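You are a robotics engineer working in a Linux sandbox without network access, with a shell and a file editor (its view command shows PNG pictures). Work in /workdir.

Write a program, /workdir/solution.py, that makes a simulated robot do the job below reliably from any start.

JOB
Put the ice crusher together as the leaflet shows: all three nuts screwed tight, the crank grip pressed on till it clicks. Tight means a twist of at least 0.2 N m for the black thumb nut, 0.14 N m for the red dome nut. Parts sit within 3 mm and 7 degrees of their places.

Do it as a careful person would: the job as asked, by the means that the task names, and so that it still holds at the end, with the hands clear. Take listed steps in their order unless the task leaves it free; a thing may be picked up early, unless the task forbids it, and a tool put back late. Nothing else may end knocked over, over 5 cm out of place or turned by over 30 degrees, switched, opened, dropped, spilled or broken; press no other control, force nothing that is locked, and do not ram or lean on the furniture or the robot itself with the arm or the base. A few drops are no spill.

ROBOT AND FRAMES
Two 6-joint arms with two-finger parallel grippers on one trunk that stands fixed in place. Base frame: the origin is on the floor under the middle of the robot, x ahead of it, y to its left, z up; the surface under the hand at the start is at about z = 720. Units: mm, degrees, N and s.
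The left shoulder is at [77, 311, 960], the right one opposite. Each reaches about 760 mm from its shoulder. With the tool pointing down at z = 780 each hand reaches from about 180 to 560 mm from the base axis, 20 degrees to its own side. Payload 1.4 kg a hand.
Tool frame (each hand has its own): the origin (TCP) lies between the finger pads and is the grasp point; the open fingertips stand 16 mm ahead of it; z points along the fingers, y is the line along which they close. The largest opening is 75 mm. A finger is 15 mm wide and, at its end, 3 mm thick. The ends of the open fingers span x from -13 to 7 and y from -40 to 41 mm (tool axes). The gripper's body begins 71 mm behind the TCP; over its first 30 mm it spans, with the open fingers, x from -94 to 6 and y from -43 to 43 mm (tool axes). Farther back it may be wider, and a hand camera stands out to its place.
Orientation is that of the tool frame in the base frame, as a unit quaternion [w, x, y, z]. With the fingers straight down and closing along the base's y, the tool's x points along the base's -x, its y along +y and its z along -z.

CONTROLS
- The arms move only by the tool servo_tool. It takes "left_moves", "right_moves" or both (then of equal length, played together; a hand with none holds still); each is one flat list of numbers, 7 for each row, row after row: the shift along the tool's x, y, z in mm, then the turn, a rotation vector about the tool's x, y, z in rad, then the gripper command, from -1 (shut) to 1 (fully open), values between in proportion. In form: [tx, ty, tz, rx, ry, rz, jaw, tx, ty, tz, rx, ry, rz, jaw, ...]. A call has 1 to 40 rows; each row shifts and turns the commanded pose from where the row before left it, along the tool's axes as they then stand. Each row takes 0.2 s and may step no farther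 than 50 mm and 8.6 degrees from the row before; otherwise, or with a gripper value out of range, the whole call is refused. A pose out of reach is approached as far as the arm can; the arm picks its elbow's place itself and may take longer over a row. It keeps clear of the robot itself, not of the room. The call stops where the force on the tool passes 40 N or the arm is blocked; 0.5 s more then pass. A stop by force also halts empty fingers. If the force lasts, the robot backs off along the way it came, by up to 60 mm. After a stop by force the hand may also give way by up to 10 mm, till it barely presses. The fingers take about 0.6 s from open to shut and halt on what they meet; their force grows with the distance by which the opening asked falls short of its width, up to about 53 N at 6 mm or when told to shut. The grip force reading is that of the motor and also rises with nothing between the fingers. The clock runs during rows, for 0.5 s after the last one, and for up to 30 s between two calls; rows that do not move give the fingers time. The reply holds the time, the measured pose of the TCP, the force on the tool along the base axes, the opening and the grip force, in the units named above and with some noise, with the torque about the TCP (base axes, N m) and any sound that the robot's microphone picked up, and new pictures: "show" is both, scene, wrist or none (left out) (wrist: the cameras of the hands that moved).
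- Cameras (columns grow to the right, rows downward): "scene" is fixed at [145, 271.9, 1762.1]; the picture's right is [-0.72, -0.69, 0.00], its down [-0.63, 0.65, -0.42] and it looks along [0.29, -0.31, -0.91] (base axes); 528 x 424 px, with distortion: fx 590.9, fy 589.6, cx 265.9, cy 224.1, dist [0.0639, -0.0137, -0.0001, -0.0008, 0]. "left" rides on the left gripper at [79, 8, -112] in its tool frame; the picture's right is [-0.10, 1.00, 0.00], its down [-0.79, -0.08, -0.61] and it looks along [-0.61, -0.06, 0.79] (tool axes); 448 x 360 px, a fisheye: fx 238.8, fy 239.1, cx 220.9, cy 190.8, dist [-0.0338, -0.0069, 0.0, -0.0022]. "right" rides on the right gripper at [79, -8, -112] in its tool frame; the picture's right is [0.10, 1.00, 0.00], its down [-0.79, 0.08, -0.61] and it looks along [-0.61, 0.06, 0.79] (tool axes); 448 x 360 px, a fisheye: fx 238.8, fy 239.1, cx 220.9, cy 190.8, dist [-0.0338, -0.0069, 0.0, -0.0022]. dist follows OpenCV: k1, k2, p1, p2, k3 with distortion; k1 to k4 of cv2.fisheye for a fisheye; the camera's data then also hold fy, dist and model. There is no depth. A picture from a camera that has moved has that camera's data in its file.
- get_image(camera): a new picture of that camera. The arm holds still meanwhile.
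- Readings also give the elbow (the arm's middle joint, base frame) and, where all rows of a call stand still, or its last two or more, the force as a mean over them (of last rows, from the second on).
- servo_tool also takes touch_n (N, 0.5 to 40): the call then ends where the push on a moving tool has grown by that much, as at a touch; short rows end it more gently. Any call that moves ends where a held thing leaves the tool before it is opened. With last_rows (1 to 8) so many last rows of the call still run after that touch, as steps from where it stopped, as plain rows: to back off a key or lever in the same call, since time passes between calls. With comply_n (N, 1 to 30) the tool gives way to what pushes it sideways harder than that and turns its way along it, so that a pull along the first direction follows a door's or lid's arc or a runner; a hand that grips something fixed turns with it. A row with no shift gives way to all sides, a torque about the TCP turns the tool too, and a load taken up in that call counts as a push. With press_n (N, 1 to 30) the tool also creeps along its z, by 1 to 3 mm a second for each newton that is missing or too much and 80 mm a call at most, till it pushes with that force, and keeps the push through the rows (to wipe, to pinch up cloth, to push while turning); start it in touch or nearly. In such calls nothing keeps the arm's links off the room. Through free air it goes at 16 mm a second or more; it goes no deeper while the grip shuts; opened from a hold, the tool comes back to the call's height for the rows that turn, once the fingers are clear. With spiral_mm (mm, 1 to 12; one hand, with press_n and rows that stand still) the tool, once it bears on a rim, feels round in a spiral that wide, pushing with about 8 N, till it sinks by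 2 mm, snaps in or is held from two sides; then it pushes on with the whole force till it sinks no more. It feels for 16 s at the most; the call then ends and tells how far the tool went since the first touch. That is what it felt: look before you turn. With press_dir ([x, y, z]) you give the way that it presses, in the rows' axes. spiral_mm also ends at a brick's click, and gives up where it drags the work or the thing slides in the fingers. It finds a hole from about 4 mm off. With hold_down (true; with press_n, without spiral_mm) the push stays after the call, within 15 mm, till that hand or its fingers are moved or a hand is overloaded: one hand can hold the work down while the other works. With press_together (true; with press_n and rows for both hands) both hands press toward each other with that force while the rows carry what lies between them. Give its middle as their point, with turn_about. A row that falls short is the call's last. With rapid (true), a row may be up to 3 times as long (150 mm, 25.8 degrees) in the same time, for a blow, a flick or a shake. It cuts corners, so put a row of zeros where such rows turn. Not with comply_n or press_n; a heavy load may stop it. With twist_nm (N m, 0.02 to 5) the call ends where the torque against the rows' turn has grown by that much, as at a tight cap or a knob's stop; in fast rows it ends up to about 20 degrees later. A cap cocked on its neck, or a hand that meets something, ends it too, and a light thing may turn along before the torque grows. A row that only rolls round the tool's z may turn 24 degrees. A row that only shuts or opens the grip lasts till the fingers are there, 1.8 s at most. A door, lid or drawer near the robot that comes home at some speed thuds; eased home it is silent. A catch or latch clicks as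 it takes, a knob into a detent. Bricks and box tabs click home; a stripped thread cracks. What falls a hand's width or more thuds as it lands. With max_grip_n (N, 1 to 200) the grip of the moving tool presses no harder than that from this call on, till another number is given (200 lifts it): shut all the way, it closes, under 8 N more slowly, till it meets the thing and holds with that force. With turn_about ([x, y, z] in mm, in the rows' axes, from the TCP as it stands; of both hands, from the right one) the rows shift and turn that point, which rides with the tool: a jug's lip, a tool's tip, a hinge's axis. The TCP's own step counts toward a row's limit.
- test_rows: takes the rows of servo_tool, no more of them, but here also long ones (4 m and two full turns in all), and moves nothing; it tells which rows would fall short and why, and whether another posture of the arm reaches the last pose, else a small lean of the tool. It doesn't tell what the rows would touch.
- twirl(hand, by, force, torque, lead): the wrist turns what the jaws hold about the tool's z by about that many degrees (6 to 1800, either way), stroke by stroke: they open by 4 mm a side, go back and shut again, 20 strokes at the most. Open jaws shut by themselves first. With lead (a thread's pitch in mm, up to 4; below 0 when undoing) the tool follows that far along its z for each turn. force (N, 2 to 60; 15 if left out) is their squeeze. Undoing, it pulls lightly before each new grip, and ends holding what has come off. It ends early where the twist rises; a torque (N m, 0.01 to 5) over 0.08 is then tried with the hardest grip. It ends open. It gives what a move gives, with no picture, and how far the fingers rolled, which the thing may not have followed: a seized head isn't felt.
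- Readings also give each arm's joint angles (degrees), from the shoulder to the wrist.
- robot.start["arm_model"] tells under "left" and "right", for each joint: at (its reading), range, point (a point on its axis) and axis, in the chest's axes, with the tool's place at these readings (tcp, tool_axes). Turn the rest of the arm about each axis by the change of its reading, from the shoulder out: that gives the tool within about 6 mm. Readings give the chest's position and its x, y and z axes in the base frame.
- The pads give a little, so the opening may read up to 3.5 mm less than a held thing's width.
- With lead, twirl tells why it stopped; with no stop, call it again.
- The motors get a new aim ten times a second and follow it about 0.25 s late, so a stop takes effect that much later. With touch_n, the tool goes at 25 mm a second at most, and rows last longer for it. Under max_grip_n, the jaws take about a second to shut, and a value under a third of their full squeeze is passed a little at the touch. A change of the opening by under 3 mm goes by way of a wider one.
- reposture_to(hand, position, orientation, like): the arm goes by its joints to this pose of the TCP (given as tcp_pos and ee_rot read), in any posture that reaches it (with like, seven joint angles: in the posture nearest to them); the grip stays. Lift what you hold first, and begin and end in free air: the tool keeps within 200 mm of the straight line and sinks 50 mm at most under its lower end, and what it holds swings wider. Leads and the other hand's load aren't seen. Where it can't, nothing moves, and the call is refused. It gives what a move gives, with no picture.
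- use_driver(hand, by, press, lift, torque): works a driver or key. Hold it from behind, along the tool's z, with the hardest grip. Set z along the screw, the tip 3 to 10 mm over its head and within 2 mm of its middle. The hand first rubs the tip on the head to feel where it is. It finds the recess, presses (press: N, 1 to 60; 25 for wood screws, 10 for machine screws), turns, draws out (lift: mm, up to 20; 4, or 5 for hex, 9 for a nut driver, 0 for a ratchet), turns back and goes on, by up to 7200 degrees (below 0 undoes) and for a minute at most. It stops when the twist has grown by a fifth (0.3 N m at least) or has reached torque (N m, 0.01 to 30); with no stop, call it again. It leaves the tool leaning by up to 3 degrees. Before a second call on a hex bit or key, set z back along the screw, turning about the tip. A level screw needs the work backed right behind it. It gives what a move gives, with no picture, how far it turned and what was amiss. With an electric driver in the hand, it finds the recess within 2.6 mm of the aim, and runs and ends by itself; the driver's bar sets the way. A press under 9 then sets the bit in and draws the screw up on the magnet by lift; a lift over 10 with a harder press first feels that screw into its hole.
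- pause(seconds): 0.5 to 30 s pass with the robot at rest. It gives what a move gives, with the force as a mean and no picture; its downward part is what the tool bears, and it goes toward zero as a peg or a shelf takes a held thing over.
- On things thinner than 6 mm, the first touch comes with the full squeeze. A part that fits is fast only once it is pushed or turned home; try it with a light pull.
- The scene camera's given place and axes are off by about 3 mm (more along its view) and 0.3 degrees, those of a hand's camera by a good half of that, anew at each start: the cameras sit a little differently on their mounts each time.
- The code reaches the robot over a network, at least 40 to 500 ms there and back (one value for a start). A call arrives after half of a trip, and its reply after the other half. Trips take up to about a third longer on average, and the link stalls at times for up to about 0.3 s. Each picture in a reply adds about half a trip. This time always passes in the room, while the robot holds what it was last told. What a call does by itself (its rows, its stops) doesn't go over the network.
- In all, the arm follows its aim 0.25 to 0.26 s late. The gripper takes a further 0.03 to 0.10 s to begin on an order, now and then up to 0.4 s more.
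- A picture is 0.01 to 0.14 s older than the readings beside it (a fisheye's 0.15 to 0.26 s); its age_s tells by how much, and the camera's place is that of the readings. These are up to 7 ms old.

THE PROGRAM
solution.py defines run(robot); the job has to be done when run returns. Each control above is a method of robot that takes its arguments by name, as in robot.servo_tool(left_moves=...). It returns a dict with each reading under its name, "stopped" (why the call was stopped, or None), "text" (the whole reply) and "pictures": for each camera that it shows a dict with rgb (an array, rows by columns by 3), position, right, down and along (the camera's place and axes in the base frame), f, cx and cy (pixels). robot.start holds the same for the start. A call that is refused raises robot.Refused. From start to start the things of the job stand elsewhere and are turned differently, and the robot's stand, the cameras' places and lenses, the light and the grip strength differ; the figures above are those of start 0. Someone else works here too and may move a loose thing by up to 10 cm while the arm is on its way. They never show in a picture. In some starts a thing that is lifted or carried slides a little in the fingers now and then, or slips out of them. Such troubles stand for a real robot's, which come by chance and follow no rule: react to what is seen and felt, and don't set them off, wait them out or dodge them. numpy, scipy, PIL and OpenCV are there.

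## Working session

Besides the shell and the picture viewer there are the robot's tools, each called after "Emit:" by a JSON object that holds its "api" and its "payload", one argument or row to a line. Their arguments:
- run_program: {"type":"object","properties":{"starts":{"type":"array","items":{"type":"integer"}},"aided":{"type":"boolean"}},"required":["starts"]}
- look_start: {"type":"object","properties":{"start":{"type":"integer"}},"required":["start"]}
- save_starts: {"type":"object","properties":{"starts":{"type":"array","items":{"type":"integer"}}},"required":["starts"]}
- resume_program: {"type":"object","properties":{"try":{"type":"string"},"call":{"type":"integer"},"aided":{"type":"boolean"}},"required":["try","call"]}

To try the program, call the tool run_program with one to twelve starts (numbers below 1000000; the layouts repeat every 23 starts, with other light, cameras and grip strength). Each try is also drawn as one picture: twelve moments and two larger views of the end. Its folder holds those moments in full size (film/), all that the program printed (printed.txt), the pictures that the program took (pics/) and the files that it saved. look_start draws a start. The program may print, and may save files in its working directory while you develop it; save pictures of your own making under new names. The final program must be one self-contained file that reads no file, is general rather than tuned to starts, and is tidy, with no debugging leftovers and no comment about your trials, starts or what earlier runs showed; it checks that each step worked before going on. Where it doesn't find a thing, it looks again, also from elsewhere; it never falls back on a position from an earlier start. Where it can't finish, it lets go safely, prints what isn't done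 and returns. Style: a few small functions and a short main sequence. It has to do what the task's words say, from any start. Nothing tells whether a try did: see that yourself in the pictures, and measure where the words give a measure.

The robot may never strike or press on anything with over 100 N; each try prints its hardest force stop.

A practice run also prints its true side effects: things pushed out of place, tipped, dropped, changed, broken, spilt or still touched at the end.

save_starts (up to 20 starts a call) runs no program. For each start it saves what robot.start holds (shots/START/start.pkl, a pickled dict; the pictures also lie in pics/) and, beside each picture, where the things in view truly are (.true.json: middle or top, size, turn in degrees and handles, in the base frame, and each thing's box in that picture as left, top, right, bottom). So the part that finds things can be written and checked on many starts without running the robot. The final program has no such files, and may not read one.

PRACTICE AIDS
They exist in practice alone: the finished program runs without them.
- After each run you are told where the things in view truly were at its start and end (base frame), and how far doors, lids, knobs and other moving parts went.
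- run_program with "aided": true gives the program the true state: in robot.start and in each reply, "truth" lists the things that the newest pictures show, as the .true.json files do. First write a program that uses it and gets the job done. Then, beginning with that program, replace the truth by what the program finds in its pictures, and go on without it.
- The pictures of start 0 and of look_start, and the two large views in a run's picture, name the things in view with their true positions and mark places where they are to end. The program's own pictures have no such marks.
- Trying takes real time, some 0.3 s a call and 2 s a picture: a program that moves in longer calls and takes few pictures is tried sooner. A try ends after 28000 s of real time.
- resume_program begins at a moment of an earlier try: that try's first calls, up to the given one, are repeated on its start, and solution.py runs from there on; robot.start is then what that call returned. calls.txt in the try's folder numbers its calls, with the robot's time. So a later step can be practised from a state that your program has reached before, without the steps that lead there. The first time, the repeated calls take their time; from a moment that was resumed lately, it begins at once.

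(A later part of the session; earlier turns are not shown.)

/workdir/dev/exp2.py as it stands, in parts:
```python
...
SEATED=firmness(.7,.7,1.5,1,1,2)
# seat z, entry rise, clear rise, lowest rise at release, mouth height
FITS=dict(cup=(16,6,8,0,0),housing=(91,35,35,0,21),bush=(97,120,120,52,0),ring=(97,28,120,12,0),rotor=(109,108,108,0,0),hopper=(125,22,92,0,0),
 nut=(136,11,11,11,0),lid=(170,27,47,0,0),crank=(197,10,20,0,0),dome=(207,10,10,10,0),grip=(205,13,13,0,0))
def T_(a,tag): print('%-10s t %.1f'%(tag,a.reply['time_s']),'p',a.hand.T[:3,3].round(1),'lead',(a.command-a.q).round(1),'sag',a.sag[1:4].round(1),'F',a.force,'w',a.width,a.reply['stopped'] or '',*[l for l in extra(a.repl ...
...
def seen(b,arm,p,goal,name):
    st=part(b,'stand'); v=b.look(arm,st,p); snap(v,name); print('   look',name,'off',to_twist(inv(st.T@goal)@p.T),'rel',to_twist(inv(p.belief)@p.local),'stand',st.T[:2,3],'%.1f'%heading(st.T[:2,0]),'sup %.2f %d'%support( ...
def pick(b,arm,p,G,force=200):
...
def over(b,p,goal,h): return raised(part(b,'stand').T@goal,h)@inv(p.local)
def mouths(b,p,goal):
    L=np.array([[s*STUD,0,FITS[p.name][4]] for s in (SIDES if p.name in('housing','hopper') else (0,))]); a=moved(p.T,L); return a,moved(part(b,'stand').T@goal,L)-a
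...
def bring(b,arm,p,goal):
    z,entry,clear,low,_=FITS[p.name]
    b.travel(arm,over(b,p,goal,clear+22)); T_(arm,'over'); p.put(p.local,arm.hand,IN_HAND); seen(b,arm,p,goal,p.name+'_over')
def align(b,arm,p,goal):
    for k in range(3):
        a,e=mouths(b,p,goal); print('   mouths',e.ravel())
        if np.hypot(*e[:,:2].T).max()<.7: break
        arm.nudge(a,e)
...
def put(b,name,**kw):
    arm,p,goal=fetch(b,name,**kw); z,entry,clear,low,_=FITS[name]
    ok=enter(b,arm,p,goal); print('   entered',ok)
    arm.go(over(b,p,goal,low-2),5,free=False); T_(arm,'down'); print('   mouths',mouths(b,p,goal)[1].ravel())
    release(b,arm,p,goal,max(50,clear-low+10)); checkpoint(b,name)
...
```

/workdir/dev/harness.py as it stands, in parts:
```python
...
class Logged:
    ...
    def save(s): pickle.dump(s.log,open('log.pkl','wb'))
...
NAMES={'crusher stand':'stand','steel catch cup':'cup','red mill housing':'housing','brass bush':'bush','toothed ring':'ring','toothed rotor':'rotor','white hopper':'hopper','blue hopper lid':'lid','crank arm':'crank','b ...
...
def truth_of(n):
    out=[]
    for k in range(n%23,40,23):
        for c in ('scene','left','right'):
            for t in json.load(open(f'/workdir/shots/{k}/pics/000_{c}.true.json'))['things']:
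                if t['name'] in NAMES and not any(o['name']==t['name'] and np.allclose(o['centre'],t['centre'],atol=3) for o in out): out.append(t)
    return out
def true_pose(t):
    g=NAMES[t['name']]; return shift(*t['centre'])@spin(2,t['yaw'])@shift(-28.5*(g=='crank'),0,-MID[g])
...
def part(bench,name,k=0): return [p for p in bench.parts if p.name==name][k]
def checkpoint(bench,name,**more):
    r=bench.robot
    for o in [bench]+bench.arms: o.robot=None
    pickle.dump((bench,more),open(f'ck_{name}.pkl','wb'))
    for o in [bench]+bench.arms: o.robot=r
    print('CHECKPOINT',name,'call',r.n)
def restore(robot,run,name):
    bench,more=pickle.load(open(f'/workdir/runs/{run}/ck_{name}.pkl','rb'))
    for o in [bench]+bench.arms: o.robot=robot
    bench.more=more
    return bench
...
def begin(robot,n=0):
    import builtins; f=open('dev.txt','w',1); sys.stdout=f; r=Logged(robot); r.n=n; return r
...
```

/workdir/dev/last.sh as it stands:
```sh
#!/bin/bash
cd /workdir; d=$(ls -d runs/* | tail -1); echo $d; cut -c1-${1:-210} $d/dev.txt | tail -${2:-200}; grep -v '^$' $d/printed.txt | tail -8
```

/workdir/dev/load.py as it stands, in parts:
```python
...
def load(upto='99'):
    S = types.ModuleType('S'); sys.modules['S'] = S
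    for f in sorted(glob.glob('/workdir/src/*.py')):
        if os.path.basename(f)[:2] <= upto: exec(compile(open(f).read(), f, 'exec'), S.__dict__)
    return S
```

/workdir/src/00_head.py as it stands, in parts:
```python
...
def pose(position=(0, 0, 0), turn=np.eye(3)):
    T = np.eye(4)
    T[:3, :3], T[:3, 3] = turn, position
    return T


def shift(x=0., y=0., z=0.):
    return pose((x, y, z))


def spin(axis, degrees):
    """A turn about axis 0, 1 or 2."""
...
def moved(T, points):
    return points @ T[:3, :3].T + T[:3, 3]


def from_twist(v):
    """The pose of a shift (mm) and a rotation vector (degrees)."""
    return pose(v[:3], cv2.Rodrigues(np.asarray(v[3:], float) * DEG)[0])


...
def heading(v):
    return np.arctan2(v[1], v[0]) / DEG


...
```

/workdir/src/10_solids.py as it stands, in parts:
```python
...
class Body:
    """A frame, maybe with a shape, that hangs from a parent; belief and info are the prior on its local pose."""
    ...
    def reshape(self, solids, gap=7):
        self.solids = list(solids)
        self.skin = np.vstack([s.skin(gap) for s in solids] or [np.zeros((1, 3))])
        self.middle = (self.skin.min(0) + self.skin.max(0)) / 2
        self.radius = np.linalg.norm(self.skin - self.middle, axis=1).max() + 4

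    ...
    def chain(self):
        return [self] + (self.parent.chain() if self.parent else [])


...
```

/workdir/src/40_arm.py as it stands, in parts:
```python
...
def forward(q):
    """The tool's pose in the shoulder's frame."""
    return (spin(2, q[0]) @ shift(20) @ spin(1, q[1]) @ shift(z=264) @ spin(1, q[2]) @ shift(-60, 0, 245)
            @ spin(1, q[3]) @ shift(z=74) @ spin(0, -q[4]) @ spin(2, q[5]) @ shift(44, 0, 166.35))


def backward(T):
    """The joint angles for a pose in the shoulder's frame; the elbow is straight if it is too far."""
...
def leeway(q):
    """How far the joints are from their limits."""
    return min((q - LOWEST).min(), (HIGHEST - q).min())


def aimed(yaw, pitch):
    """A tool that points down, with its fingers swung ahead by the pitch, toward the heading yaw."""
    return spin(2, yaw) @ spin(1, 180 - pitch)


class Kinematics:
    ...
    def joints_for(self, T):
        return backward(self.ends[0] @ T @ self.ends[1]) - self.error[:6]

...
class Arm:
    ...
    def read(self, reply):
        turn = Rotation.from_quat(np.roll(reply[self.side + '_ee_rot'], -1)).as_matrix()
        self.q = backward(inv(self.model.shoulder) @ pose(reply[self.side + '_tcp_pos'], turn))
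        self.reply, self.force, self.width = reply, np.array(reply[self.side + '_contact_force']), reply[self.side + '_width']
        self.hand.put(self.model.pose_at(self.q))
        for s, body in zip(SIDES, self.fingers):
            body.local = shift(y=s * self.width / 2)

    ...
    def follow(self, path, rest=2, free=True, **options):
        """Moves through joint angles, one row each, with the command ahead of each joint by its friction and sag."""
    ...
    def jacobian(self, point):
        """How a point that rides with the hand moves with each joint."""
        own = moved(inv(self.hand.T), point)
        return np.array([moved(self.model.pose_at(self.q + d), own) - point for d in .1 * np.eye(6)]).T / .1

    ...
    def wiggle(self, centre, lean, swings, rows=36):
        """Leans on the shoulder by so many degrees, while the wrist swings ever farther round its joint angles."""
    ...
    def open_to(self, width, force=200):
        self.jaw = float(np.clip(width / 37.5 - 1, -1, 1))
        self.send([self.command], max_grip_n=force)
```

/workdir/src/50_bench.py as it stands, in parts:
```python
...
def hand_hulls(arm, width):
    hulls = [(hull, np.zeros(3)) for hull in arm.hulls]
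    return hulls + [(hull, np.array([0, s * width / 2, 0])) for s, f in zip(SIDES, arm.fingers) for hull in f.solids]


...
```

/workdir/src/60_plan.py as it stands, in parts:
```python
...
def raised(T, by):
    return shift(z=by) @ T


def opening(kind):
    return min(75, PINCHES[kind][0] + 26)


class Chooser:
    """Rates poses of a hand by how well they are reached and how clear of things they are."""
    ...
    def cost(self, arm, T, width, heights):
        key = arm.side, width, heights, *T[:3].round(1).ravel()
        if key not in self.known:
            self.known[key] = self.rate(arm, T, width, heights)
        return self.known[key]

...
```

```bash
/workdir/dev/last.sh
```

```text
runs/012_start23
CHECKPOINT cal call 10
== cup left pitch 15 q [-33.  58.  57.  51.   3. -18.]
   part moved [-0.12  0.06  0.01 -0.01 -0.01  0.  ] sup 0.81 139
   off [ 1.49 -0.61  1.08 -0.05  0.1   0.05]
shut       t 36.7 p [536.4 184.2 791.3] lead [ 0.3  1.3  0.5  0.6 -0.6  0.4] sag [ 0.3  0.2 -0.2] F [-5.1  0.8  3. ] w 56.1 
lifted     t 38.7 p [530.4 185.5 822.9] lead [ 0.3 -1.9 -1.   0.6 -0.5  0.2] sag [-0.2 -0.1 -0.2] F [-0.4 -0.2 -4.2] w 56.1 
   in hand [ 1.08 -0.07  0.65  0.23 -0.48  0.  ] sup 0.64 165
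over       t 45.4 p [478.8  16.6 833.9] lead [-0.4  0.9  0.1 -0.5  0.7  0.5] sag [-0.3 -0.2 -0. ] F [-1.6  2.6  0.2] w 56.1 
   look cup_over off [ 3.47  4.93 28.9  -0.05 -1.4   0.55] rel [ 1.3   0.12  1.57 -0.1  -1.66 -0.  ] stand [482.75  14.16] -90.1 sup 0.44 196 est [485.36  19.11 807.87]
      truth cup [485.0, 19.0, 806.0] yaw 1.0 tilt 1 [772.0, 841.0]
near       t 50.9 p [478.8  15.  815.5] lead [-0.1 -1.8  0.2 -0.9 -0.8  0.4] sag [-0.4 -0.5 -0.1] F [ 2.4 -1.4 -2.7] w 56.1 
   look cup_near0 off [-0.49  1.59  8.9   0.9   0.19 -0.15] rel [ 1.53  0.58  1.24  0.3  -1.63  0.  ] stand [482.84  14.09] -90.0 sup 0.39 199 est [482.43  15.16 787.87]
      truth cup [482.0, 15.0, 787.0] yaw 0.0 tilt 2 [751.0, 822.0]
   mouths [ 0.49 -1.59 -8.9 ]
   mouths [-0.43  1.28 -9.43]
   mouths [-0.51  0.13 -9.58]
lean       t 56.8 p [477.9  15.9 810.2] lead [-0.2  1.7  0.2  0.6  0.5  0.3] sag [-0.4 -0.5 -0.1] F [1.  0.1 3.4] w 56.1 
   mouths [ 1.73 -1.87 -4.6 ]
wiggle     t 65.2 p [479.4  15.  806.3] lead [-0.2  1.6  0.3  0.5 -0.1 -0.3] sag [-0.4 -0.5 -0.1] F [0.  0.7 2.8] w 56.1 
   mouths [ 0.04 -1.02 -0.75]
   look cup_in0 off [-1.67  0.17  1.05  0.91  1.9  -0.64] rel [ 0.07  0.28  0.08  0.25 -0.04  0.  ] stand [482.88  14.1 ] -90.0 sup 0.45 178 est [482.32  13.74 780.  ]
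      truth cup [482.0, 14.0, 780.0] yaw 0.0 tilt 2 [744.0, 816.0]
   entered True
down       t 67.5 p [480.6  14.9 808.3] lead [-0.2 -1.9  1.3 -1.8  0.8 -0.7] sag [-0.4 -0.5 -0.1] F [10.8 -6.2  0.3] w 56.1 
   mouths [-1.78  0.55 -1.78]
away       t 71.2 p [480.8  15.7 848.1] lead [-0.2 -1.6 -1.2  0.9  0.5 -0.4] sag [ 0.  -0.1 -0.1] F [ 0.3  0.8 -4.4] w 70.9 
   look cup_left off [-0.11 -0.03  0.27  0.1  -0.29  0.  ] rel [-0.11 -0.03  0.27  0.1  -0.29  0.  ] stand [482.75  14.14] -90.0 sup 0.73 147 est [482.45  14.06 779.25]
      truth cup [483.0, 14.0, 779.0] yaw 0.0 tilt 0 [745.0, 813.0]
CHECKPOINT cup call 36
== housing left pitch 30 q [-32.  37.  76.  38.  -8.  11.]
   part moved [ 0.24  0.76 -0.    0.    0.   -0.11] sup 0.48 491
   off [ 0.65 -0.31  1.24  0.05 -0.01  0.06]
shut       t 87.0 p [463.9 258.1 805.5] lead [ 0.2  0.8  0.6 -0.7  0.6  0.4] sag [-0.3 -0.1 -0.1] F [-0.9 -0.7  3.2] w 7.4 
lifted     t 89.0 p [457.6 259.4 844.5] lead [ 0.2 -2.  -1.5  0.2  0.4  0.5] sag [-0.5 -0.4 -0.2] F [-1.  -0.4 -6.4] w 7.4 
   in hand [ 1.13  1.4   0.05 -0.01 -0.35 -0.46] sup 0.53 522
over       t 96.3 p [476.5  19.5 945.5] lead [-0.3 -0.2 -0.8 -0.7 -0.8 -0.4] sag [-1.  -0.2 -0.6] F [-9.   5.2 -6.1] w 7.4 
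   look housing_over off [-5.38 -1.37 48.35 -0.79  1.06  0.37] rel [ 0.27  0.34 -0.27  0.61 -0.14 -0.15] stand [482.7   14.43] -90.0 sup 0.49 522 est [482.21  18.68 931.33]
      truth housing [481.0, 19.0, 933.0] yaw -89.0 tilt 2 [866.0, 999.0]
near       t 103.7 p [478.   19.3 933.5] lead [-0.3 -3.1  0.7 -2.5 -0.7 -0.3] sag [-1.4 -0.1 -1.2] F [ 4.5 -2.3 -2. ] w 7.4 
   look housing_near0 off [-3.33 -3.16 35.65 -0.56  0.72  0.28] rel [ 0.18  0.44  0.09  1.1  -0.04  0.03] stand [482.76  14.43] -90.0 sup 0.47 523 est [480.25  17.   918.64]
      truth housing [479.0, 17.0, 920.0] yaw -89.0 tilt 2 [854.0, 985.0]
   mouths [  3.33  -3.06 -36.64   2.57  -3.08 -34.66]
   mouths [  0.89  -0.06 -37.59   1.08  -0.06 -36.98]
   mouths [ -0.8   -0.89 -39.56  -0.87  -0.89 -38.61]
lean       t 111.6 p [479.8  16.8 928.1] lead [-0.2  0.8  0.1 -1.4 -0.7 -0.3] sag [-1.4 -0.1 -1.2] F [-3.5  3.9  0.1] w 7.4 
   mouths [  0.47   0.4  -32.17   0.22   0.4  -31.2 ]
wiggle     t 120.0 p [481.2  16.2 919.7] lead [-0.1  0.   0.1 -0.7 -0.3 -0.2] sag [-1.4 -0.1 -1.2] F [-1.7 -0.1 -1. ] w 7.4 
   mouths [ -0.87   0.4  -24.55  -0.71   0.38 -21.84]
   look housing_in0 off [-0.4   0.54 23.59 -0.57  1.13 -0.31] rel [ 0.06  0.38 -0.13  0.89  0.12 -0.09] stand [482.85  14.43] -90.0 sup 0.48 512 est [484.03  13.61 906.57]
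      truth housing [483.0, 14.0, 908.0] yaw -90.0 tilt 2 [842.0, 974.0]
   entered True
down       t 123.9 p [481.8  17.5 896.5] lead [ 0.2 -2.6  0.8 -1.9 -0.8 -0.6] sag [-1.4 -0.1 -1.2] F [ 9.4 -5.  -0.8] w 7.4 
   mouths [-2.29  0.26  0.21 -2.29  0.26 -0.05]
away       t 127.3 p [486.3  14.  954.5] lead [ 0.2 -1.8 -0.8  0.9 -0.8 -0.5] sag [-0.4 -0.1 -0. ] F [-0.7 -0.1 -4.2] w 22.2 
   look housing_left off [ 0.43 -0.29 -1.71 -0.4   0.14 -0.05] rel [ 0.43 -0.29 -1.71 -0.4   0.14 -0.05] stand [482.71  14.63] -90.2 sup 0.35 454 est [482.83  14.05 881.29]
      truth housing [482.0, 13.0, 882.0] yaw -90.0 tilt 0 [819.0, 945.0]
CHECKPOINT housing call 62
== bush left pitch 30 q [-34.  40.  84.  26.  -0.  -4.]
   part moved [-0.21 -0.12 -0.    0.   -0.   -0.  ] sup 0.77 58
   off [ 0.98 -0.95 -0.5   0.02  0.5   0.11]
shut       t 144.0 p [615.7 174.4 739.4] lead [ 0.3  1.   1.5 -1.4  0.5 -0.4] sag [-0.3  0.1 -0.4] F [-1.2 -0.8  3.9] w 17.7 
lifted     t 146.2 p [615.4 174.7 781.3] lead [ 0.3 -2.4 -0.   0.1  0.6 -0.4] sag [-0.6  0.4 -0.5] F [-0.1  0.5 -4.1] w 17.7 
   in hand [ 1.75  0.63  0.35 -0.37 -0.52 -0.  ] sup 0.54 49
over       t 151.4 p [481.2  18.  981.9] lead [-0.4  0.4 -0.6  0.7 -0.8 -0.5] sag [-0.8  0.3 -0.4] F [-5.7  4.8 -3.3] w 17.7 
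   look bush_over off [  0.23   7.33 138.08   0.03  -0.02   0.  ] rel [ 0.98  0.54 -0.35 -0.22 -0.13 -0.  ] stand [482.46  14.71] -89.9 sup 0.64 49 est [488.9   18.19 970.08]
      truth bush [486.0, 19.0, 971.0] yaw -56.0 tilt 1 [964.0, 977.0]
near       t 157.3 p [478.   17.8 972. ] lead [-0.2  0.5 -0.2  0.2  0.4 -0.5] sag [-0.9  0.5 -0.3] F [-9.1  5.8 -2.9] w 17.7 
   look bush_near0 off [ -0.93  -0.2  126.13  -0.26   0.43  -0.08] rel [ 0.68  0.61 -0.48 -0.44  0.17  0.  ] stand [482.43  14.7 ] -89.8 sup 0.60 50 est [481.81  15.38 958.13]
      truth bush [479.0, 15.0, 959.0] yaw -56.0 tilt 1 [953.0, 965.0]
   mouths [   0.65   -0.7  -126.13]
   mouths [  -0.1     0.56 -127.13]
lean       t 162.1 p [480.7  14.5 960.1] lead [-0.2  0.6  0.1 -0.9  0.5 -0.6] sag [-0.9  0.5 -0.3] F [-4.1  3.4 -0.9] w 17.7 
   mouths [  -2.24    2.32 -114.44]
   look bush_in0 off [  1.83   0.85 114.17  -0.36   1.13  -0.07] rel [ 0.3   0.55 -0.18 -0.22  0.16  0.  ] stand [482.56  14.68] -89.9 sup 0.65 49 est [484.29  13.44 946.17]
      truth bush [482.0, 13.0, 947.0] yaw -56.0 tilt 2 [940.0, 953.0]
   entered True
down       t 167.2 p [479.   15.1 895.6] lead [-0.1  0.6  1.2 -0.8 -0.7 -0.5] sag [-0.9  0.5 -0.3] F [ 2.2 -0.6  2.8] w 17.7 
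   mouths [ -0.5    1.68 -50.4 ]
away       t 171.1 p [479.7  14.3 968.6] lead [-0.2  0.5 -0.7  0.8 -0.5 -0.5] sag [-0.6  0.1 -0.3] F [-8.2  5.8 -4.2] w 33.6 
   look bush_left off [ 0.08 -0.34 -0.26  0.19  0.04  0.  ] rel [ 0.08 -0.34 -0.26  0.19  0.04  0.  ] stand [482.53  14.76] -89.9 sup 0.20 37 est [482.26  14.5  831.74]
      truth bush [482.0, 13.0, 831.0] yaw -56.0 tilt 0 [825.0, 837.0]
CHECKPOINT bush call 86
== ring right pitch 42 q [39. 31. 98.  5. -4.  5.]
   part moved [-0.22 -0.35 -0.    0.   -0.    0.  ] sup 0.97 129
   off [ 0.04  0.05  0.25 -0.07  0.13  0.11]
shut       t 194.9 p [324.2  71.  770.5] lead [ 0.2  1.1 -0.7 -1.  -0.5 -0.4] sag [ 0.1 -0.3 -0.3] F [-3.4 -6.1  2.9] w 56.8 
lifted     t 196.9 p [319.4  60.3 801.5] lead [ 0.  -2.1 -1.3 -1.3 -0.6 -0.3] sag [-0.4 -0.4 -0.6] F [-0.8 -0.2 -6. ] w 56.8 
   in hand [-0.15 -0.21 -1.72 -0.61  0.31 -0.  ] sup 0.72 146
over       t 202.8 p [471.9  10.7 993.5] lead [-0.5 -0.4 -0.2 -2.9 -0.8 -0.5] sag [-0.9 -0.6 -1. ] F [ 1.1  1.  -0.2] w 56.8 
   look ring_over off [ -8.77  -3.91 124.97  -1.92   1.63   0.34] rel [ 0.53  0.66  0.31  0.81 -0.87 -0.  ] stand [482.35  13.8 ] -89.8 sup 0.68 204 est [473.56  12.77 970.45]
      truth ring [472.0, 13.0, 971.0] yaw -14.0 tilt 3 [949.0, 992.0]
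near       t 216.4 p [478.4  12.1 902.8] lead [-0.4  0.2  0.1 -3.  -0.7  0.4] sag [-1.2 -0.5 -1.9] F [1.2 0.6 1.8] w 56.8 
   look ring_near0 off [-2.49 -0.65 34.88 -0.05  0.12 -0.02] rel [ 0.37  0.38  0.38  0.71 -0.9  -0.  ] stand [483.06  14.1 ] -89.7 sup 0.66 195 est [480.5   14.13 880.38]
      truth ring [480.0, 14.0, 880.0] yaw -14.0 tilt 1 [860.0, 900.0]
   mouths [  2.58  -0.   -34.88]
   mouths [  1.13  -0.36 -34.46]
   mouths [  1.13  -0.26 -34.16]
lean       t 224.1 p [480.2  12.2 889.5] lead [-0.3  0.3 -0.4 -2.4 -0.7  0.4] sag [-1.2 -0.5 -1.9] F [-0.2  0.  -0.7] w 56.8 
   mouths [  0.92   0.83 -20.58]
   look ring_in0 off [-0.35 -0.91 21.17 -0.74  0.22 -0.08] rel [ 0.53  0.43  0.36  0.68 -1.09 -0.  ] stand [483.15  14.22] -89.9 sup 0.64 157 est [482.68  13.7  866.67]
      truth ring [481.0, 14.0, 867.0] yaw -15.0 tilt 1 [846.0, 887.0]
   entered True
down       t 227.2 p [480.1  13.  878.9] lead [-0.3  0.2 -0.  -2.7  0.7  0.3] sag [-1.2 -0.5 -1.9] F [-0.5 -0.1  0.6] w 56.8 
   mouths [  0.47  -0.37 -10.01]
away       t 231.9 p [484.2  16.6 997. ] lead [-0.2 -1.5 -1.1  0.6  0.6 -0.3] sag [-0.  -0.3 -0.3] F [-0.1  0.5 -4.2] w 72.9 
   look ring_left off [-0.22 -0.35 -2.33  0.28 -0.18  0.  ] rel [-0.22 -0.35 -2.33  0.28 -0.18  0.  ] stand [481.79  13.52] -90.2 sup 0.82 84 est [481.4   13.17 843.17]
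      truth ring [482.0, 14.0, 842.0] yaw -15.0 tilt 0 [823.0, 862.0]
CHECKPOINT ring call 117
== rotor right pitch 42 q [39. 27. 92. 15. -5.  6.]
   part moved [-1.09  0.72  0.01 -0.01 -0.    0.01] sup 0.31 184
   off [-1.22 -0.67 -0.67  0.35 -0.32 -0.34]
shut       t 250.3 p [593.8   8.9 793.6] lead [ 0.2  1.6 -0.2  0.  -0.7 -0.4] sag [ 0.1 -0.3  0.2] F [-8.7 -5.4  2.5] w 17.7 
lifted     t 252.3 p [583.9   1.1 813.7] lead [ 0.2 -2.7 -2.1  0.1  0.4 -0.2] sag [-0.4 -0.8 -0. ] F [ 1.4  0.6 -5.8] w 17.1 
   in hand [-1.29  0.72 -3.05  0.34 -1.41  0.49] sup 0.30 164
over       t 258.2 p [ 470.9    6.8 1034. ] lead [ 0.2  0.6 -0.6 -1.1  0.5  0. ] sag [-0.7 -0.9 -0.4] F [ 0.3 -0.9 -0.1] w 17.1 
   look rotor_over off [ 14.04  -0.05 124.48   0.47  -2.99   1.66] rel [ 4.29 -0.43  0.02  0.3  -0.29  0.75] stand [481.62  14.01] -90.3 sup 0.37 179 est [ 473.12    6.28 1011.41]
      truth rotor [472.0, 6.0, 1011.0] yaw -128.0 tilt 2 [962.0, 1061.0]
near       t 265.1 p [ 478.1   12.  1028. ] lead [ 0.2 -2.1 -0.4 -2.6 -0.3 -0.4] sag [-0.7 -0.9 -1.4] F [ 4.6  5.1 -1.1] w 17.1 
   look rotor_near0 off [  2.81  -1.83 113.69  -0.18  -0.79  -0.07] rel [ 4.49 -0.42  0.03  0.24 -0.59  0.6 ] stand [481.91  14.13] -90.2 sup 0.37 176 est [ 479.22   13.82 1000.68]
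      truth rotor [479.0, 14.0, 1000.0] yaw -129.0 tilt 1 [950.0, 1049.0]
   mouths [   3.28    0.68 -113.69]
   mouths [   2.27    0.7  -113.62]
   mouths [   2.12    0.21 -113.8 ]
lean       t 272.3 p [ 482.7   14.6 1019.2] lead [ 0.2  1.7 -0.8 -1.6 -0.5 -0.3] sag [-0.7 -0.9 -1.4] F [-4.4 -4.6  0.3] w 17.1 
   mouths [  -2.36   -0.99 -104.66]
wiggle     t 280.7 p [ 486.9   16.1 1019.6] lead [ 0.1  1.6 -0.6 -0.5  0.7  0.3] sag [-0.7 -0.9 -1.4] F [-3.1 -3.4  0.7] w 17.1 
   mouths [  -7.87   -2.41 -105.17]
wiggle     t 289.1 p [ 488.6   18.5 1019.9] lead [ 0.1  1.3 -0.3 -0.1  0.6 -0.3] sag [-0.7 -0.9 -1.4] F [-2.  -2.9  1.9] w 17.1 
   mouths [  -9.68   -5.78 -105.42]
   look rotor_in0 off [-11.92   3.3  107.06   0.78   1.09  -1.09] rel [ 4.47 -0.44  0.01  0.33 -0.29  0.7 ] stand [481.51  14.06] -90.3 sup 0.37 179 est [491.19  19.92 994.04]
      truth rotor [491.0, 20.0, 995.0] yaw -131.0 tilt 3 [945.0, 1044.0]
near       t 291.9 p [ 480.8   13.5 1028.2] lead [-0.2 -2.4 -1.3 -0.4  0.4 -0.4] sag [-0.8 -0.8 -1.4] F [ 3.6  3.9 -2. ] w 17.1 
   look rotor_near1 off [ -0.48  -3.65 113.05  -0.42   0.26   0.36] rel [ 4.37 -0.42  0.02  0.4   0.04  0.8 ] stand [482.91  13.37] -90.1 sup 0.38 182 est [ 480.78   15.88 1000.05]
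      truth rotor [480.0, 18.0, 999.0] yaw -129.0 tilt 1 [950.0, 1048.0]
   mouths [   2.23   -2.93 -113.05]
   mouths [   0.63   -0.9  -113.47]
   mouths [   0.59   -0.56 -113.68]
lean       t 299.2 p [ 481.1   12.5 1008.5] lead [-0.2  0.6 -1.8 -0.4 -0.7 -0.2] sag [-0.8 -0.8 -1.4] F [-5.  -3.5 -4.8] w 17.1 
   mouths [  2.33   1.94 -93.98]
   look rotor_in1 off [ 1.86 -0.43 95.7  -0.11 -2.19  0.02] rel [ 4.24 -0.51  0.05  0.25 -0.11  0.72] stand [482.24  13.35] -90.2 sup 0.36 176 est [482.01  13.61 982.66]
      truth rotor [481.0, 15.0, 982.0] yaw -129.0 tilt 1 [933.0, 1031.0]
   entered True
down       t 305.7 p [481.2  11.5 913.7] lead [-0.3  0.6  0.5 -3.2 -0.2  0.3] sag [-0.8 -0.8 -1.4] F [0.1 0.8 1.6] w 17.1 
   mouths [-0.58  1.12  0.8 ]
away       t 310.1 p [ 486.9   16.5 1029.6] lead [-0.2  1.1 -1.2  0.7  0.4 -0.3] sag [-0.1 -0.4  0.1] F [-7.7 -5.5 -4.1] w 33.2 
   look rotor_left off [ 0.09 -0.03 -0.5  -0.03  0.35  0.19] rel [ 0.09 -0.03 -0.5  -0.03  0.35  0.19] stand [482.32  13.73] -89.9 sup 0.36 67 est [482.05  13.45 886.49]
      truth rotor [482.0, 15.0, 886.0] yaw -130.0 tilt 0 [837.0, 935.0]
CHECKPOINT rotor call 153
== hopper right pitch 30 q [ 40.  34.  77.  35.  11. -18.]
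   part moved [ 0.5  -1.74 -0.   -0.01 -0.01  0.11] sup 0.93 427
   off [-0.01  0.69  0.39 -0.16 -0.2   0.05]
shut       t 327.8 p [ 485.9 -195.6  782.7] lead [-0.2  1.   0.5 -0.1 -0.3  0.4] sag [-0.4 -0.1  0.3] F [0.7 0.1 3.6] w 3.4 
lifted     t 329.8 p [ 482.6 -196.6  825.6] lead [-0.1 -1.7 -1.3  1.  -0.4  0.5] sag [-0.3 -0.3  0.3] F [ 0.6  0.  -3.9] w 3.4 
   in hand [ 3.64 -2.5   0.97 -1.84 -0.37  5.57] sup 0.80 398
over       t 336.3 p [ 441.    30.8 1014.8] lead [-0.6  0.8 -0.3  0.3  0.8  0.5] sag [-0.4 -0.6  0.1] F [-2.3 -0.6 -0.7] w 3.3 
   look hopper_over off [ -2.62   6.43 108.35   1.1    1.29  -0.11] rel [ 0.08  0.33  0.02  0.03 -0.2  -0.23] stand [482.12  13.43] -90.0 sup 0.44 398 est [476.21  11.36 987.34]
      truth hopper [475.0, 13.0, 987.0] yaw 90.0 tilt 2 [959.0, 1016.0]
near       t 342.6 p [447.2  32.4 934.6] lead [-0.5 -2.4  0.9 -1.3 -0.4 -0.4] sag [-0.7 -0.3 -0.2] F [7.1 7.  0.7] w 3.3 
   look hopper_near0 off [ 1.51  1.34 26.14  0.81  0.05  0.16] rel [ 0.33  0.5  -0.29  0.4  -0.42 -0.01] stand [482.44  13.56] -90.1 sup 0.56 380 est [481.47  15.04 905.14]
      truth hopper [481.0, 16.0, 905.0] yaw 90.0 tilt 1 [878.0, 931.0]
   mouths [  1.12  -1.51 -26.2    1.55  -1.51 -26.07]
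   mouths [ -0.94  -0.52 -24.26  -1.02  -0.52 -23.79]
   mouths [ -0.41   0.2  -26.31  -0.53   0.2  -25.97]
lean       t 348.9 p [446.6  31.7 921.7] lead [-0.4  1.1 -0.3  0.9 -0.6 -0.1] sag [-0.7 -0.3 -0.2] F [-2.3 -1.4  0.8] w 3.3 
   mouths [  0.8    1.52 -15.02   1.45   1.55 -12.05]
   look hopper_in0 off [-1.18  1.19 16.05  1.07  0.89  0.27] rel [ 0.38  0.52 -0.32  0.45 -0.46  0.09] stand [482.38  13.61] -90.1 sup 0.57 368 est [481.68  12.79 895.04]
      truth hopper [482.0, 14.0, 894.0] yaw 90.0 tilt 2 [867.0, 922.0]
   entered True
down       t 352.7 p [447.5  32.2 908.7] lead [-0.4 -1.8  0.7 -1.1 -0.5  0.4] sag [-0.7 -0.3 -0.2] F [7.7 6.8 1.6] w 3.3 
   mouths [-0.75  0.16 -0.79 -1.32  0.17 -1.36]
away       t 357.0 p [ 447.6   31.1 1010.2] lead [-0.3  1.4 -1.6  1.1 -0.3 -0.2] sag [-0.2 -0.4  0.3] F [-9.  -6.7 -5.3] w 18.2 
   look hopper_left off [-0.36  0.13 -0.61 -0.24 -0.05 -0.38] rel [-0.36  0.13 -0.61 -0.24 -0.05 -0.38] stand [482.25  13.69] -90.3 sup 0.77 287 est [482.05  13.29 878.39]
      truth hopper [482.0, 14.0, 878.0] yaw 89.0 tilt 0 [853.0, 903.0]
CHECKPOINT hopper call 177
```

```bash
cd /workdir && python - <<'E'
s=open('dev/exp2.py').read()
s=s.replace("housing=(91,35,35,0,21),bush=(97,120,120,52,0),ring=(97,28,120,12,0),rotor=(109,108,108,0,0),hopper=(125,22,92,0,0)","housing=(90,35,35,0,22),bush=(96,120,120,52,0),ring=(93.5,30.5,122,12,0),rotor=(108,108,108,0,0),hopper=(124,23,92,0,0)")
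s=s.replace("nut=(136,11,11,11,0),lid=(170,27,47,0,0),crank=(197,10,20,0,0),dome=(207,10,10,10,0),grip=(205,13,13,0,0))","nut=(135.2,12,12,12,0),lid=(169,27,47,0,0),crank=(196,10,20,0,0),dome=(206,10,10,10,0),grip=(204,13,13,0,0))")
s+='''
def grip_at(kind,pitch,tip):
    drop=-moved(aimed(0,pitch),FINGERTIP)[:,2].min(); return shift(-1.5-pitch/20,0,tip+drop)@aimed(0,pitch)
def arc(ch,arm,axis,G,width,heights=(0,12)):
    turns=np.arange(-200,201,5); ok=[]
    for t in turns:
        T=axis@spin(2,t)@G; q=arm.model.joints_for(raised(T,heights[-1])); q0=arm.model.joints_for(T)
        ok.append(min(leeway(q),leeway(q0))>3 and ch.room.gap(hand_hulls(arm,width),T,6)>3)
    lab,n=ndimage.label(ok)
    if not n: return 0,0
    k=np.argmax(np.bincount(lab)[1:])+1; t=turns[lab==k]; return t[0],t[-1]
'''
open('dev/exp2.py','w').write(s)
E
cat > dev/t_arc.py <<'E'
from exp2 import *
b=pickle.load(open('/workdir/runs/012_start23/ck_hopper.pkl','rb'))[0]
st=part(b,'stand'); keep=[p for p in b.parts if st in p.chain()]; 
seen_=set()
for n in range(23):
    T={NAMES[t['name']]:true_pose(t) for t in truth_of(n)}
    key=tuple(T['stand'][:2,3].round())+(round(heading(T['stand'][:2,0])),)
    if key in seen_: continue
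    seen_.add(key); st.put(T['stand']); b.board.put(T['board']); out=[]
    for kind,x,z in (('nut',-STUD,135),('nut',STUD,135),('dome',0,206)):
        b.parts=keep+([Body('lid',SHAPES['lid'],shift(z=169),st),Body('crank',SHAPES['crank'],shift(z=196),st)] if kind=='dome' else [])
        ch=Chooser(b,Body('x')); axis=shift(*moved(st.T,np.array([x,0,z]))); best=[]
        for arm in b.arms:
            r=[(lambda a:a[1]-a[0])(arc(ch,arm,axis,grip_at(kind,p,3.5),35)) for p in (0,15,30,45,60,75)]
            best.append(arm.side[0]+' '+' '.join('%3d'%v for v in r))
        print(n,[int(k) for k in key],kind,' | '.join(best))
E
cd dev && python t_arc.py
```

```text
0 [482, 14, -90] nut l  25 145 125 120  45  30 | r   0   0  15  25  25  10
0 [482, 14, -90] nut l   0   0  20  30  35  40 | r  35 150 130 125  55  50
0 [482, 14, -90] dome l   0   0 110 130 140 135 | r   0   0 105 135 145 145
1 [482, -36, -90] nut l   0 130 125 120  50  35 | r   0   0  40  40  25  10
1 [482, -36, -90] nut l   0   0   0  15  25  30 | r  45 140 130 120  55  50
1 [482, -36, -90] dome l   0   0  60 115 130 135 | r   0  15 135 145 145 145
3 [457, -366, -135] nut l   0   0   0   0   0   0 | r  85 110  70  55  25  10
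3 [457, -366, -135] nut l   0   0   0   0   0   0 | r  45 140 130 120  55  15
3 [457, -366, -135] dome l   0   0   0   0   0   0 | r  80 200 180 165 150 140
4 [501, 22, -113] nut l   0  60  85  90  55  25 | r   0   0   0   0   5   5
4 [501, 22, -113] nut l   0   0  50  65  60  20 | r  55 185 160 155  75  75
4 [501, 22, -113] dome l   0   0  95 125 135 140 | r   0   0  75 120 135 140
7 [457, -296, -135] nut l   0   0   0   0  25  10 | r  85 110  60  45  25  10
7 [457, -296, -135] nut l   0   0   0   0   0  15 | r  45 155 140 130  55  25
7 [457, -296, -135] dome l   0   0   0   0   0  55 | r 220 210 180 165 155 140
8 [428, -124, 49] nut l   0   0  20  55  10   5 | r  15 185 170 160  70  30
8 [428, -124, 49] nut l   0   0  60  75  35  55 | r  40 120  50  25  20   5
8 [428, -124, 49] dome l   0   0   0 100 120 135 | r  60 195 175 165 155 140
11 [582, 14, -90] nut l   0   0  75  95  30  30 | r   0   0   0   0  20  10
11 [582, 14, -90] nut l   0   0   0   0  25  35 | r   0   0  80  95  55  50
11 [582, 14, -90] dome l   0   0   0  70 110 125 | r   0   0   0  65 105 125
13 [532, -36, -90] nut l   0   0 105 110  40  35 | r   0   0  10  30  25  10
13 [532, -36, -90] nut l   0   0   0   0  20  30 | r  20 120 115 115  55  50
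13 [532, -36, -90] dome l   0   0   0  85 115 130 | r   0   0  80 125 140 140
15 [637, 32, 140] nut l   0   0   0   0   0   0 | r   0   0   0   0   5   5
15 [637, 32, 140] nut l   0   0  80 120  90  60 | r   0   0   0  50  35  45
15 [637, 32, 140] dome l   0   0   0   0  80 110 | r   0   0   0   0  70 100
17 [430, -403, 45] nut l   0   0   0   0   0   0 | r  50 145 125  55  35  15
17 [430, -403, 45] nut l   0   0   0   0   0   0 | r 160  95  70  60  35  40
17 [430, -403, 45] dome l   0   0   0   0   0   0 | r 225 205 180 170 155 135
19 [644, 1, -174] nut l   0   0   0   0   0   0 | r   0   0   0   0   0   0
19 [644, 1, -174] nut l   0   0   0  95  50  60 | r   0   0  60 115  70  60
19 [644, 1, -174] dome l   0   0   0   0  65 105 | r   0   0   0   0  75 105
```

```bash
cd /workdir && cat >> dev/exp2.py <<'E'
def swing(arm,axis,G,a0,a1,dz=(0,0),**o):
    n=int(abs(a1-a0)/6.5)+1
    return arm.follow([arm.model.joints_for(raised(axis@spin(2,a0+(a1-a0)*k/n)@G,dz[0]+(dz[1]-dz[0])*k/n)) for k in range(1,n+1)],**o)
def M_(a,tag): T_(a,tag); print('      M',a.reply[a.side+'_moment'],'grip',a.reply[a.side+'_grip_force'])
def plan_nut(b,p,x,z):
    st=part(b,'stand'); ch=Chooser(b,p); axis=shift(*moved(st.T,np.array([x,0,z]))); best=None
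    for arm in b.arms:
        for pitch in (15,30):
            G=grip_at(p.name,pitch,3.5); lo,hi=arc(ch,arm,axis,G,35)
            c=min((ch.cost(arm,p.T@spin(2,t)@G,opening(p.name),(0,20,HOVER)),t) for t in range(0,360,15))
            print(arm.side,pitch,lo,hi,c)
            s=c[0]+200/(hi-lo+1)
            if best is None or s<best[0]: best=s,arm,G,c[1],lo,hi
    return best[1:]
E
cat > solution.py <<'E'
import sys; sys.path.insert(0,'/workdir/dev')
from exp2 import *
def run(robot):
    robot=begin(robot,177); b=restore(robot,'012_start23','hopper'); st=part(b,'stand')
    try:
        for k,z in (('housing',90),('bush',96),('ring',93.5),('rotor',108),('hopper',124)): q=part(b,k); q.belief=q.belief.copy(); q.belief[2,3]=z; q.local=q.belief
        p=part(b,'nut',0); print(p.T[:3,3]); x=STUD
        arm,G,t,lo,hi=plan_nut(b,p,x,135.2); hi-=5; lo+=5
        p.put(p.T@spin(2,t),None,FLAT); goal=inv(st.T)@shift(*moved(st.T,np.array([x,0,135.2])))@spin(2,hi)
        pick(b,arm,p,G); bring(b,arm,p,goal)
        arm.go(over(b,p,goal,18),8,2); seen(b,arm,p,goal,'near'); align(b,arm,p,goal); checkpoint(b,'nut_over',goal=goal,lo=lo,hi=hi,G=G,side=arm.side)
        a,e=mouths(b,p,goal); dq=(-e[:,2].mean()-12+8)/-arm.jacobian(a[0])[2,1]; q=arm.q
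        arm.follow([q+[0,dq*k/3,0,0,0,0] for k in (1,2,3)],free=False); T_(arm,'lean'); seen(b,arm,p,goal,'lean')
        arm.wiggle(arm.q,1.,np.outer((0,.3),[1,1,2])); T_(arm,'wiggle'); seen(b,arm,p,goal,'wig')
        axis=shift(*p.T[:3,3]); G2=inv(axis)@arm.hand.T
        swing(arm,axis,G2,0,lo-hi,(-5,-5),free=False); M_(arm,'stroke'); seen(b,arm,p,goal,'st1')
        arm.open_to(35); T_(arm,'open'); p.put(inv(st.T)@p.T,st,SEATED); seen(b,arm,p,goal,'open')
    finally: robot.save()
E
```

```text
(no output)
```

Emit:
{"api": "resume_program", "payload": {
  "try": "012_start23",
  "call": 177,
  "aided": true
}}

```text
start 23: the program ran to its end; ended at 416 s after 26 calls; force stops 0; side effects: none; picture: runs/013_start23/film.png
truly, at the start (base frame, mm): crusher stand middle [482.0, 14.0, 803.0], turned -90.0 degrees; steel catch cup middle [540.0, 184.0, 763.0], turned 3.0 degrees; red mill housing middle [467.0, 259.0, 792.0], turned 0.0 degrees; brass bush middle [618.0, 175.0, 726.0], turned -36.0 degrees; toothed ring middle [326.0, 73.0, 748.0], turned 4.0 degrees; toothed rotor middle [596.0, 11.0, 769.0], turned -100.0 degrees; white hopper middle [467.0, -231.0, 754.0], turned 0.0 degrees; blue hopper lid middle [347.0, -151.0, 741.0], turned 180.0 degrees; crank arm middle [263.0, -52.0, 738.0], turned 124.0 degrees; black thumb nut middle [333.0, -17.0, 736.0], turned -151.0 degrees; black thumb nut middle [427.0, 160.0, 736.0], turned 49.0 degrees; red dome nut middle [236.0, -173.0, 730.0], turned 64.0 degrees; black crank grip middle [587.0, 120.0, 737.0], turned -174.0 degrees; crusher parts board middle [422.0, 14.0, 724.0], turned -90.0 degrees; teal t-shirt middle [490.0, 478.0, 734.0]
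truly, at the end (base frame, mm): crusher stand middle [482.0, 14.0, 803.0], turned -90.0 degrees; steel catch cup middle [483.0, 14.0, 779.0], turned 1.0 degrees; red mill housing middle [481.0, 15.0, 882.0], turned -90.0 degrees; toothed ring middle [481.0, 14.0, 842.0], turned -15.0 degrees; toothed rotor middle [482.0, 15.0, 886.0], turned -130.0 degrees; white hopper middle [482.0, 14.0, 878.0], turned 90.0 degrees; blue hopper lid middle [347.0, -151.0, 741.0], turned 180.0 degrees; crank arm middle [263.0, -52.0, 738.0], turned 124.0 degrees; black thumb nut middle [482.0, -64.0, 878.0], turned 96.0 degrees; black thumb nut middle [427.0, 160.0, 736.0], turned 49.0 degrees; red dome nut middle [236.0, -173.0, 730.0], turned 64.0 degrees; black crank grip middle [587.0, 120.0, 737.0], turned -174.0 degrees; crusher parts board middle [422.0, 14.0, 724.0], turned -90.0 degrees; leaflet middle [746.0, -70.0, 853.0], turned -91.0 degrees; teal t-shirt middle [490.0, 478.0, 734.0]
```

```bash
/workdir/dev/last.sh
```

```text
runs/013_start23
[333. -17. 729.]
left 15 0 0 (np.float64(2.0203063147784213), 105)
left 30 -85 -65 (np.float64(1.9380587683363932), 105)
right 15 -75 135 (np.float64(1.9708150207832122), 195)
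right 30 -15 120 (np.float64(1.9837624618327296), 195)
   part moved [-0.19  0.38  0.   -0.   -0.    0.  ] sup 0.76 65
   off [-0.98 -0.75 -0.26  0.15 -0.36  0.09]
shut       t 366.8 p [332.  -18.  748.4] lead [-0.4  0.8  0.6 -0.2  0.7  0.4] sag [-0.5 -0.1  0.2] F [-1.4 -0.1  4.3] w 22.9 
lifted     t 368.8 p [332.2 -19.  793.7] lead [-0.2 -1.8 -1.   0.8  0.7  0.5] sag [-0.5 -0.2  0.2] F [-0.7  0.  -3.6] w 22.9 
   in hand [ 0.09  0.05 -0.2  -0.32 -0.67 -0.  ] sup 0.56 54
over       t 376.5 p [489.9 -60.9 917. ] lead [ 0.2  1.3 -1.9  3.5  1.   0.4] sag [-0.3 -0.6  0.5] F [-7.5 -4.5 -3.6] w 22.9 
   look nut_over off [ -2.54 -10.67  33.43  -3.14   1.5   -0.43] rel [ 0.55 -0.34  0.26 -1.11  0.85 -0.  ] stand [483.93  15.14] -89.9 sup 0.39 53 est [493.25 -58.21 905.11]
      truth nut [491.0, -60.0, 906.0] yaw -65.0 tilt 3 [897.0, 914.0]
   look near off [ 1.67 -0.39 16.16 -0.49 -0.51  0.09] rel [ 0.35 -0.4   0.33 -1.53  0.38 -0.  ] stand [484.27  14.97] -90.0 sup 0.40 53 est [483.42 -61.82 887.84]
      truth nut [481.0, -62.0, 888.0] yaw -64.0 tilt 1 [880.0, 896.0]
   mouths [  0.79  -1.53 -16.16]
   mouths [ -0.79  -0.13 -15.77]
   mouths [ -1.16  -0.7  -16.25]
CHECKPOINT nut_over call 195
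lean       t 392.1 p [486.4 -63.5 887.7] lead [-0.3  1.1  0.3  2.6  0.6 -0.1] sag [-0.2 -0.3  1. ] F [-3.  -1.   1.9] w 23.1 
   look lean off [0.22 0.42 6.08 0.67 0.17 0.48] rel [ 0.54 -0.1  -0.05 -1.28  0.84 -0.  ] stand [484.13  14.94] -89.9 sup 0.40 54 est [483.73 -63.3  877.76]
      truth nut [482.0, -64.0, 878.0] yaw -64.0 tilt 0 [871.0, 886.0]
wiggle     t 402.3 p [487.5 -63.6 889.3] lead [-0.2  1.7  0.5  0.9  0.  -0.6] sag [-0.2 -0.3  1. ] F [-4.3 -1.5  3.2] w 23.1 
   look wig off [ 0.19  0.29  6.23  0.76  0.13 -0.32] rel [ 0.51 -0.2  -0.   -1.24  0.85 -0.  ] stand [484.2   15.06] -89.9 sup 0.37 54 est [484.01 -63.12 877.91]
      truth nut [482.0, -64.0, 878.0] yaw -65.0 tilt 0 [871.0, 886.0]
stroke     t 411.4 p [479.  -61.6 889.3] lead [ 0.   1.6 -0.8  0.9 -0.2  1.4] sag [-0.2 -0.3  1. ] F [-3.9 -3.2  0.4] w 23.1 
      M [-0.42, 0.8, 0.1] grip 53.2
   look st1 off [ -0.56   0.39   5.75   1.01   0.   160.46] rel [-0.24 -0.61  0.02 -1.63  0.31 -0.  ] stand [481.69  14.87] -90.0 sup 0.64 51 est [481.76 -63.78 877.53]
      truth nut [482.0, -64.0, 878.0] yaw 96.0 tilt 0 [870.0, 886.0]
open       t 415.0 p [481.2 -61.4 889.9] lead [ 0.   1.6 -0.7  0.8 -0.1  0.8] sag [-0.2 -0.3  1. ] F [3.9 1.3 1.5] w 35.2 
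   look open off [  0.27  -0.09   6.55   0.72   0.05 160.26] rel [ 0.07 -0.35  0.53 -0.17  0.25  0.  ] stand [481.8   14.87] -90.0 sup 0.73 74 est [481.69 -62.86 878.34]
      truth nut [482.0, -64.0, 878.0] yaw 96.0 tilt 0 [870.0, 885.0]
```

```bash
cd /workdir && cat > dev/t_stiff.py <<'E'
from exp2 import *
L=pickle.load(open('/workdir/runs/012_start23/log.pkl','rb'))
def qof(rep,side):
    s=1 if side=='left' else -1
    return backward(inv(shift(60,300*s,960))@pose(rep[side+'_tcp_pos'],Rotation.from_quat(np.roll(rep[side+'_ee_rot'],-1)).as_matrix()))
def jac(q):
    T=forward(q); J=[]
    for d in np.eye(6)*.01:
        U=forward(q+d); J.append(np.r_[(U[:3,3]-T[:3,3])/1000,Rotation.from_matrix(U[:3,:3]@T[:3,:3].T).as_rotvec()]/(.01*DEG))
    return np.array(J)
st=pickle.load(open('/workdir/shots/23/start.pkl','rb'))
for side in ('left','right'):
    C=forward(qof(st,side)); X=[];Y=[]
    for e in L:
        if e['call']!='servo_tool' or side+'_moves' not in e['kw']: continue
        for r in np.reshape(e['kw'][side+'_moves'],(-1,7)): C=C@from_twist(np.r_[r[:3],r[3:6]/DEG])
        rep=e['rep']; q=qof(rep,side); X.append(backward(C)-q); Y.append(jac(q)@np.r_[rep[side+'_contact_force'],rep[side+'_moment']])
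    X=np.array(X);Y=np.array(Y)
    for j in range(6):
        k=np.polyfit(X[:,j],Y[:,j],1); print(side,j+1,k.round(3),np.std(Y[:,j]-np.polyval(k,X[:,j])).round(3),np.abs(Y[:,j]).mean().round(3))
print([k for k in L[20]['rep']])
E
cd dev && python t_stiff.py
```

```text
left 1 [-0.74  0.03] 0.266 0.276
left 2 [-0.29 -0.08] 1.188 1.075
left 3 [-1.64  0.45] 1.342 1.465
left 4 [0.45 0.17] 1.414 1.139
left 5 [-0.06  0.01] 0.127 0.111
left 6 [-0.1   0.01] 0.069 0.071
right 1 [-0.93 -0.08] 0.265 0.3
right 2 [-0.32 -0.07] 0.954 0.864
right 3 [-1.46 -0.63] 1.1 1.207
right 4 [0.27 0.01] 1.173 0.947
right 5 [-0.05  0.03] 0.14 0.117
right 6 [-0.11  0.01] 0.074 0.066
['stopped', 'text', 'taken', 'truth', 'pictures']
```

```bash
cd /workdir/dev && cat >> t_stiff.py <<'E'
print()
for side in ('left','right'):
    C=forward(qof(st,side)); D=[]
    for e in L:
        if e['call']!='servo_tool' or side+'_moves' not in e['kw']: continue
        for r in np.reshape(e['kw'][side+'_moves'],(-1,7)): C=C@from_twist(np.r_[r[:3],r[3:6]/DEG])
        rep=e['rep']; q=qof(rep,side); D.append((backward(C)-q,jac(q),np.r_[rep[side+'_contact_force'],rep[side+'_moment']],q))
    for name,f in (('full',lambda J:np.linalg.inv(J)),('split',lambda J:np.vstack([np.linalg.pinv(J[:,:3]),np.linalg.pinv(J[:,3:])]))):
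        for sl in (slice(0,3),slice(3,6)):
            A=np.vstack([(f(J)*l)[sl] for l,J,w,q in D]); y=np.concatenate([w[sl] for l,J,w,q in D]); k=np.linalg.lstsq(A,y)[0]; print(side,name,k,np.std(y-A@k),np.std(y))
    X=np.array([l for l,J,w,q in D]); Y=np.array([J@w for l,J,w,q in D]); k=np.linalg.lstsq(X,Y)[0]; print(k.T,np.std(Y-X@k,0))
E
python t_stiff.py | tail -22
```

```text
['stopped', 'text', 'taken', 'truth', 'pictures']

left full [-0.74 -0.62 -0.53  0.34 -0.01 -0.03] 2.218728188744121 3.9585776168592792
left full [ 0.08  0.01 -0.01 -0.02 -0.07 -0.09] 0.035422153303769174 0.06203806598947959
left split [-0.86 -1.11 -2.45 -0.49  0.15  0.18] 2.8406657951222805 3.9585776168592792
left split [ 0.    0.03  0.05 -0.15 -0.08 -0.15] 0.03502932660159801 0.06203806598947959
[[-0.74 -0.04  0.04 -0.    0.02  0.12]
 [-0.06 -0.12 -1.59 -0.47 -0.09 -0.34]
 [ 0.35  0.69 -2.22 -0.87 -0.12 -0.7 ]
 [ 0.29  0.82 -1.5  -0.69 -0.13 -0.61]
 [-0.28 -0.01  0.03 -0.01 -0.08 -0.  ]
 [-0.05  0.01 -0.03 -0.03 -0.01 -0.09]] [0.26 0.62 0.96 0.69 0.1  0.06]
right full [-0.75 -0.72 -0.4  -0.04 -0.2  -0.21] 1.566601690466408 3.567434878169092
right full [ 0.1   0.01 -0.02 -0.02 -0.07 -0.07] 0.04389962020249676 0.06556650048915648
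right split [-0.95 -0.91 -1.28  0.33  0.38 -1.79] 2.2742347492748247 3.567434878169092
right split [-0.05  0.05  0.09 -0.12 -0.1  -0.11] 0.042873841618019284 0.06556650048915648
[[-0.78 -0.04  0.02 -0.    0.1  -0.1 ]
 [-0.14 -0.26 -0.96  0.06  0.18 -0.26]
 [ 0.09  0.55 -1.31  0.05  0.21 -0.6 ]
 [-0.02  0.63 -0.79  0.04  0.19 -0.39]
 [-0.23 -0.01  0.01 -0.01 -0.03 -0.06]
 [-0.03  0.   -0.01 -0.01  0.01 -0.1 ]] [0.26 0.61 0.82 0.6  0.11 0.07]
```

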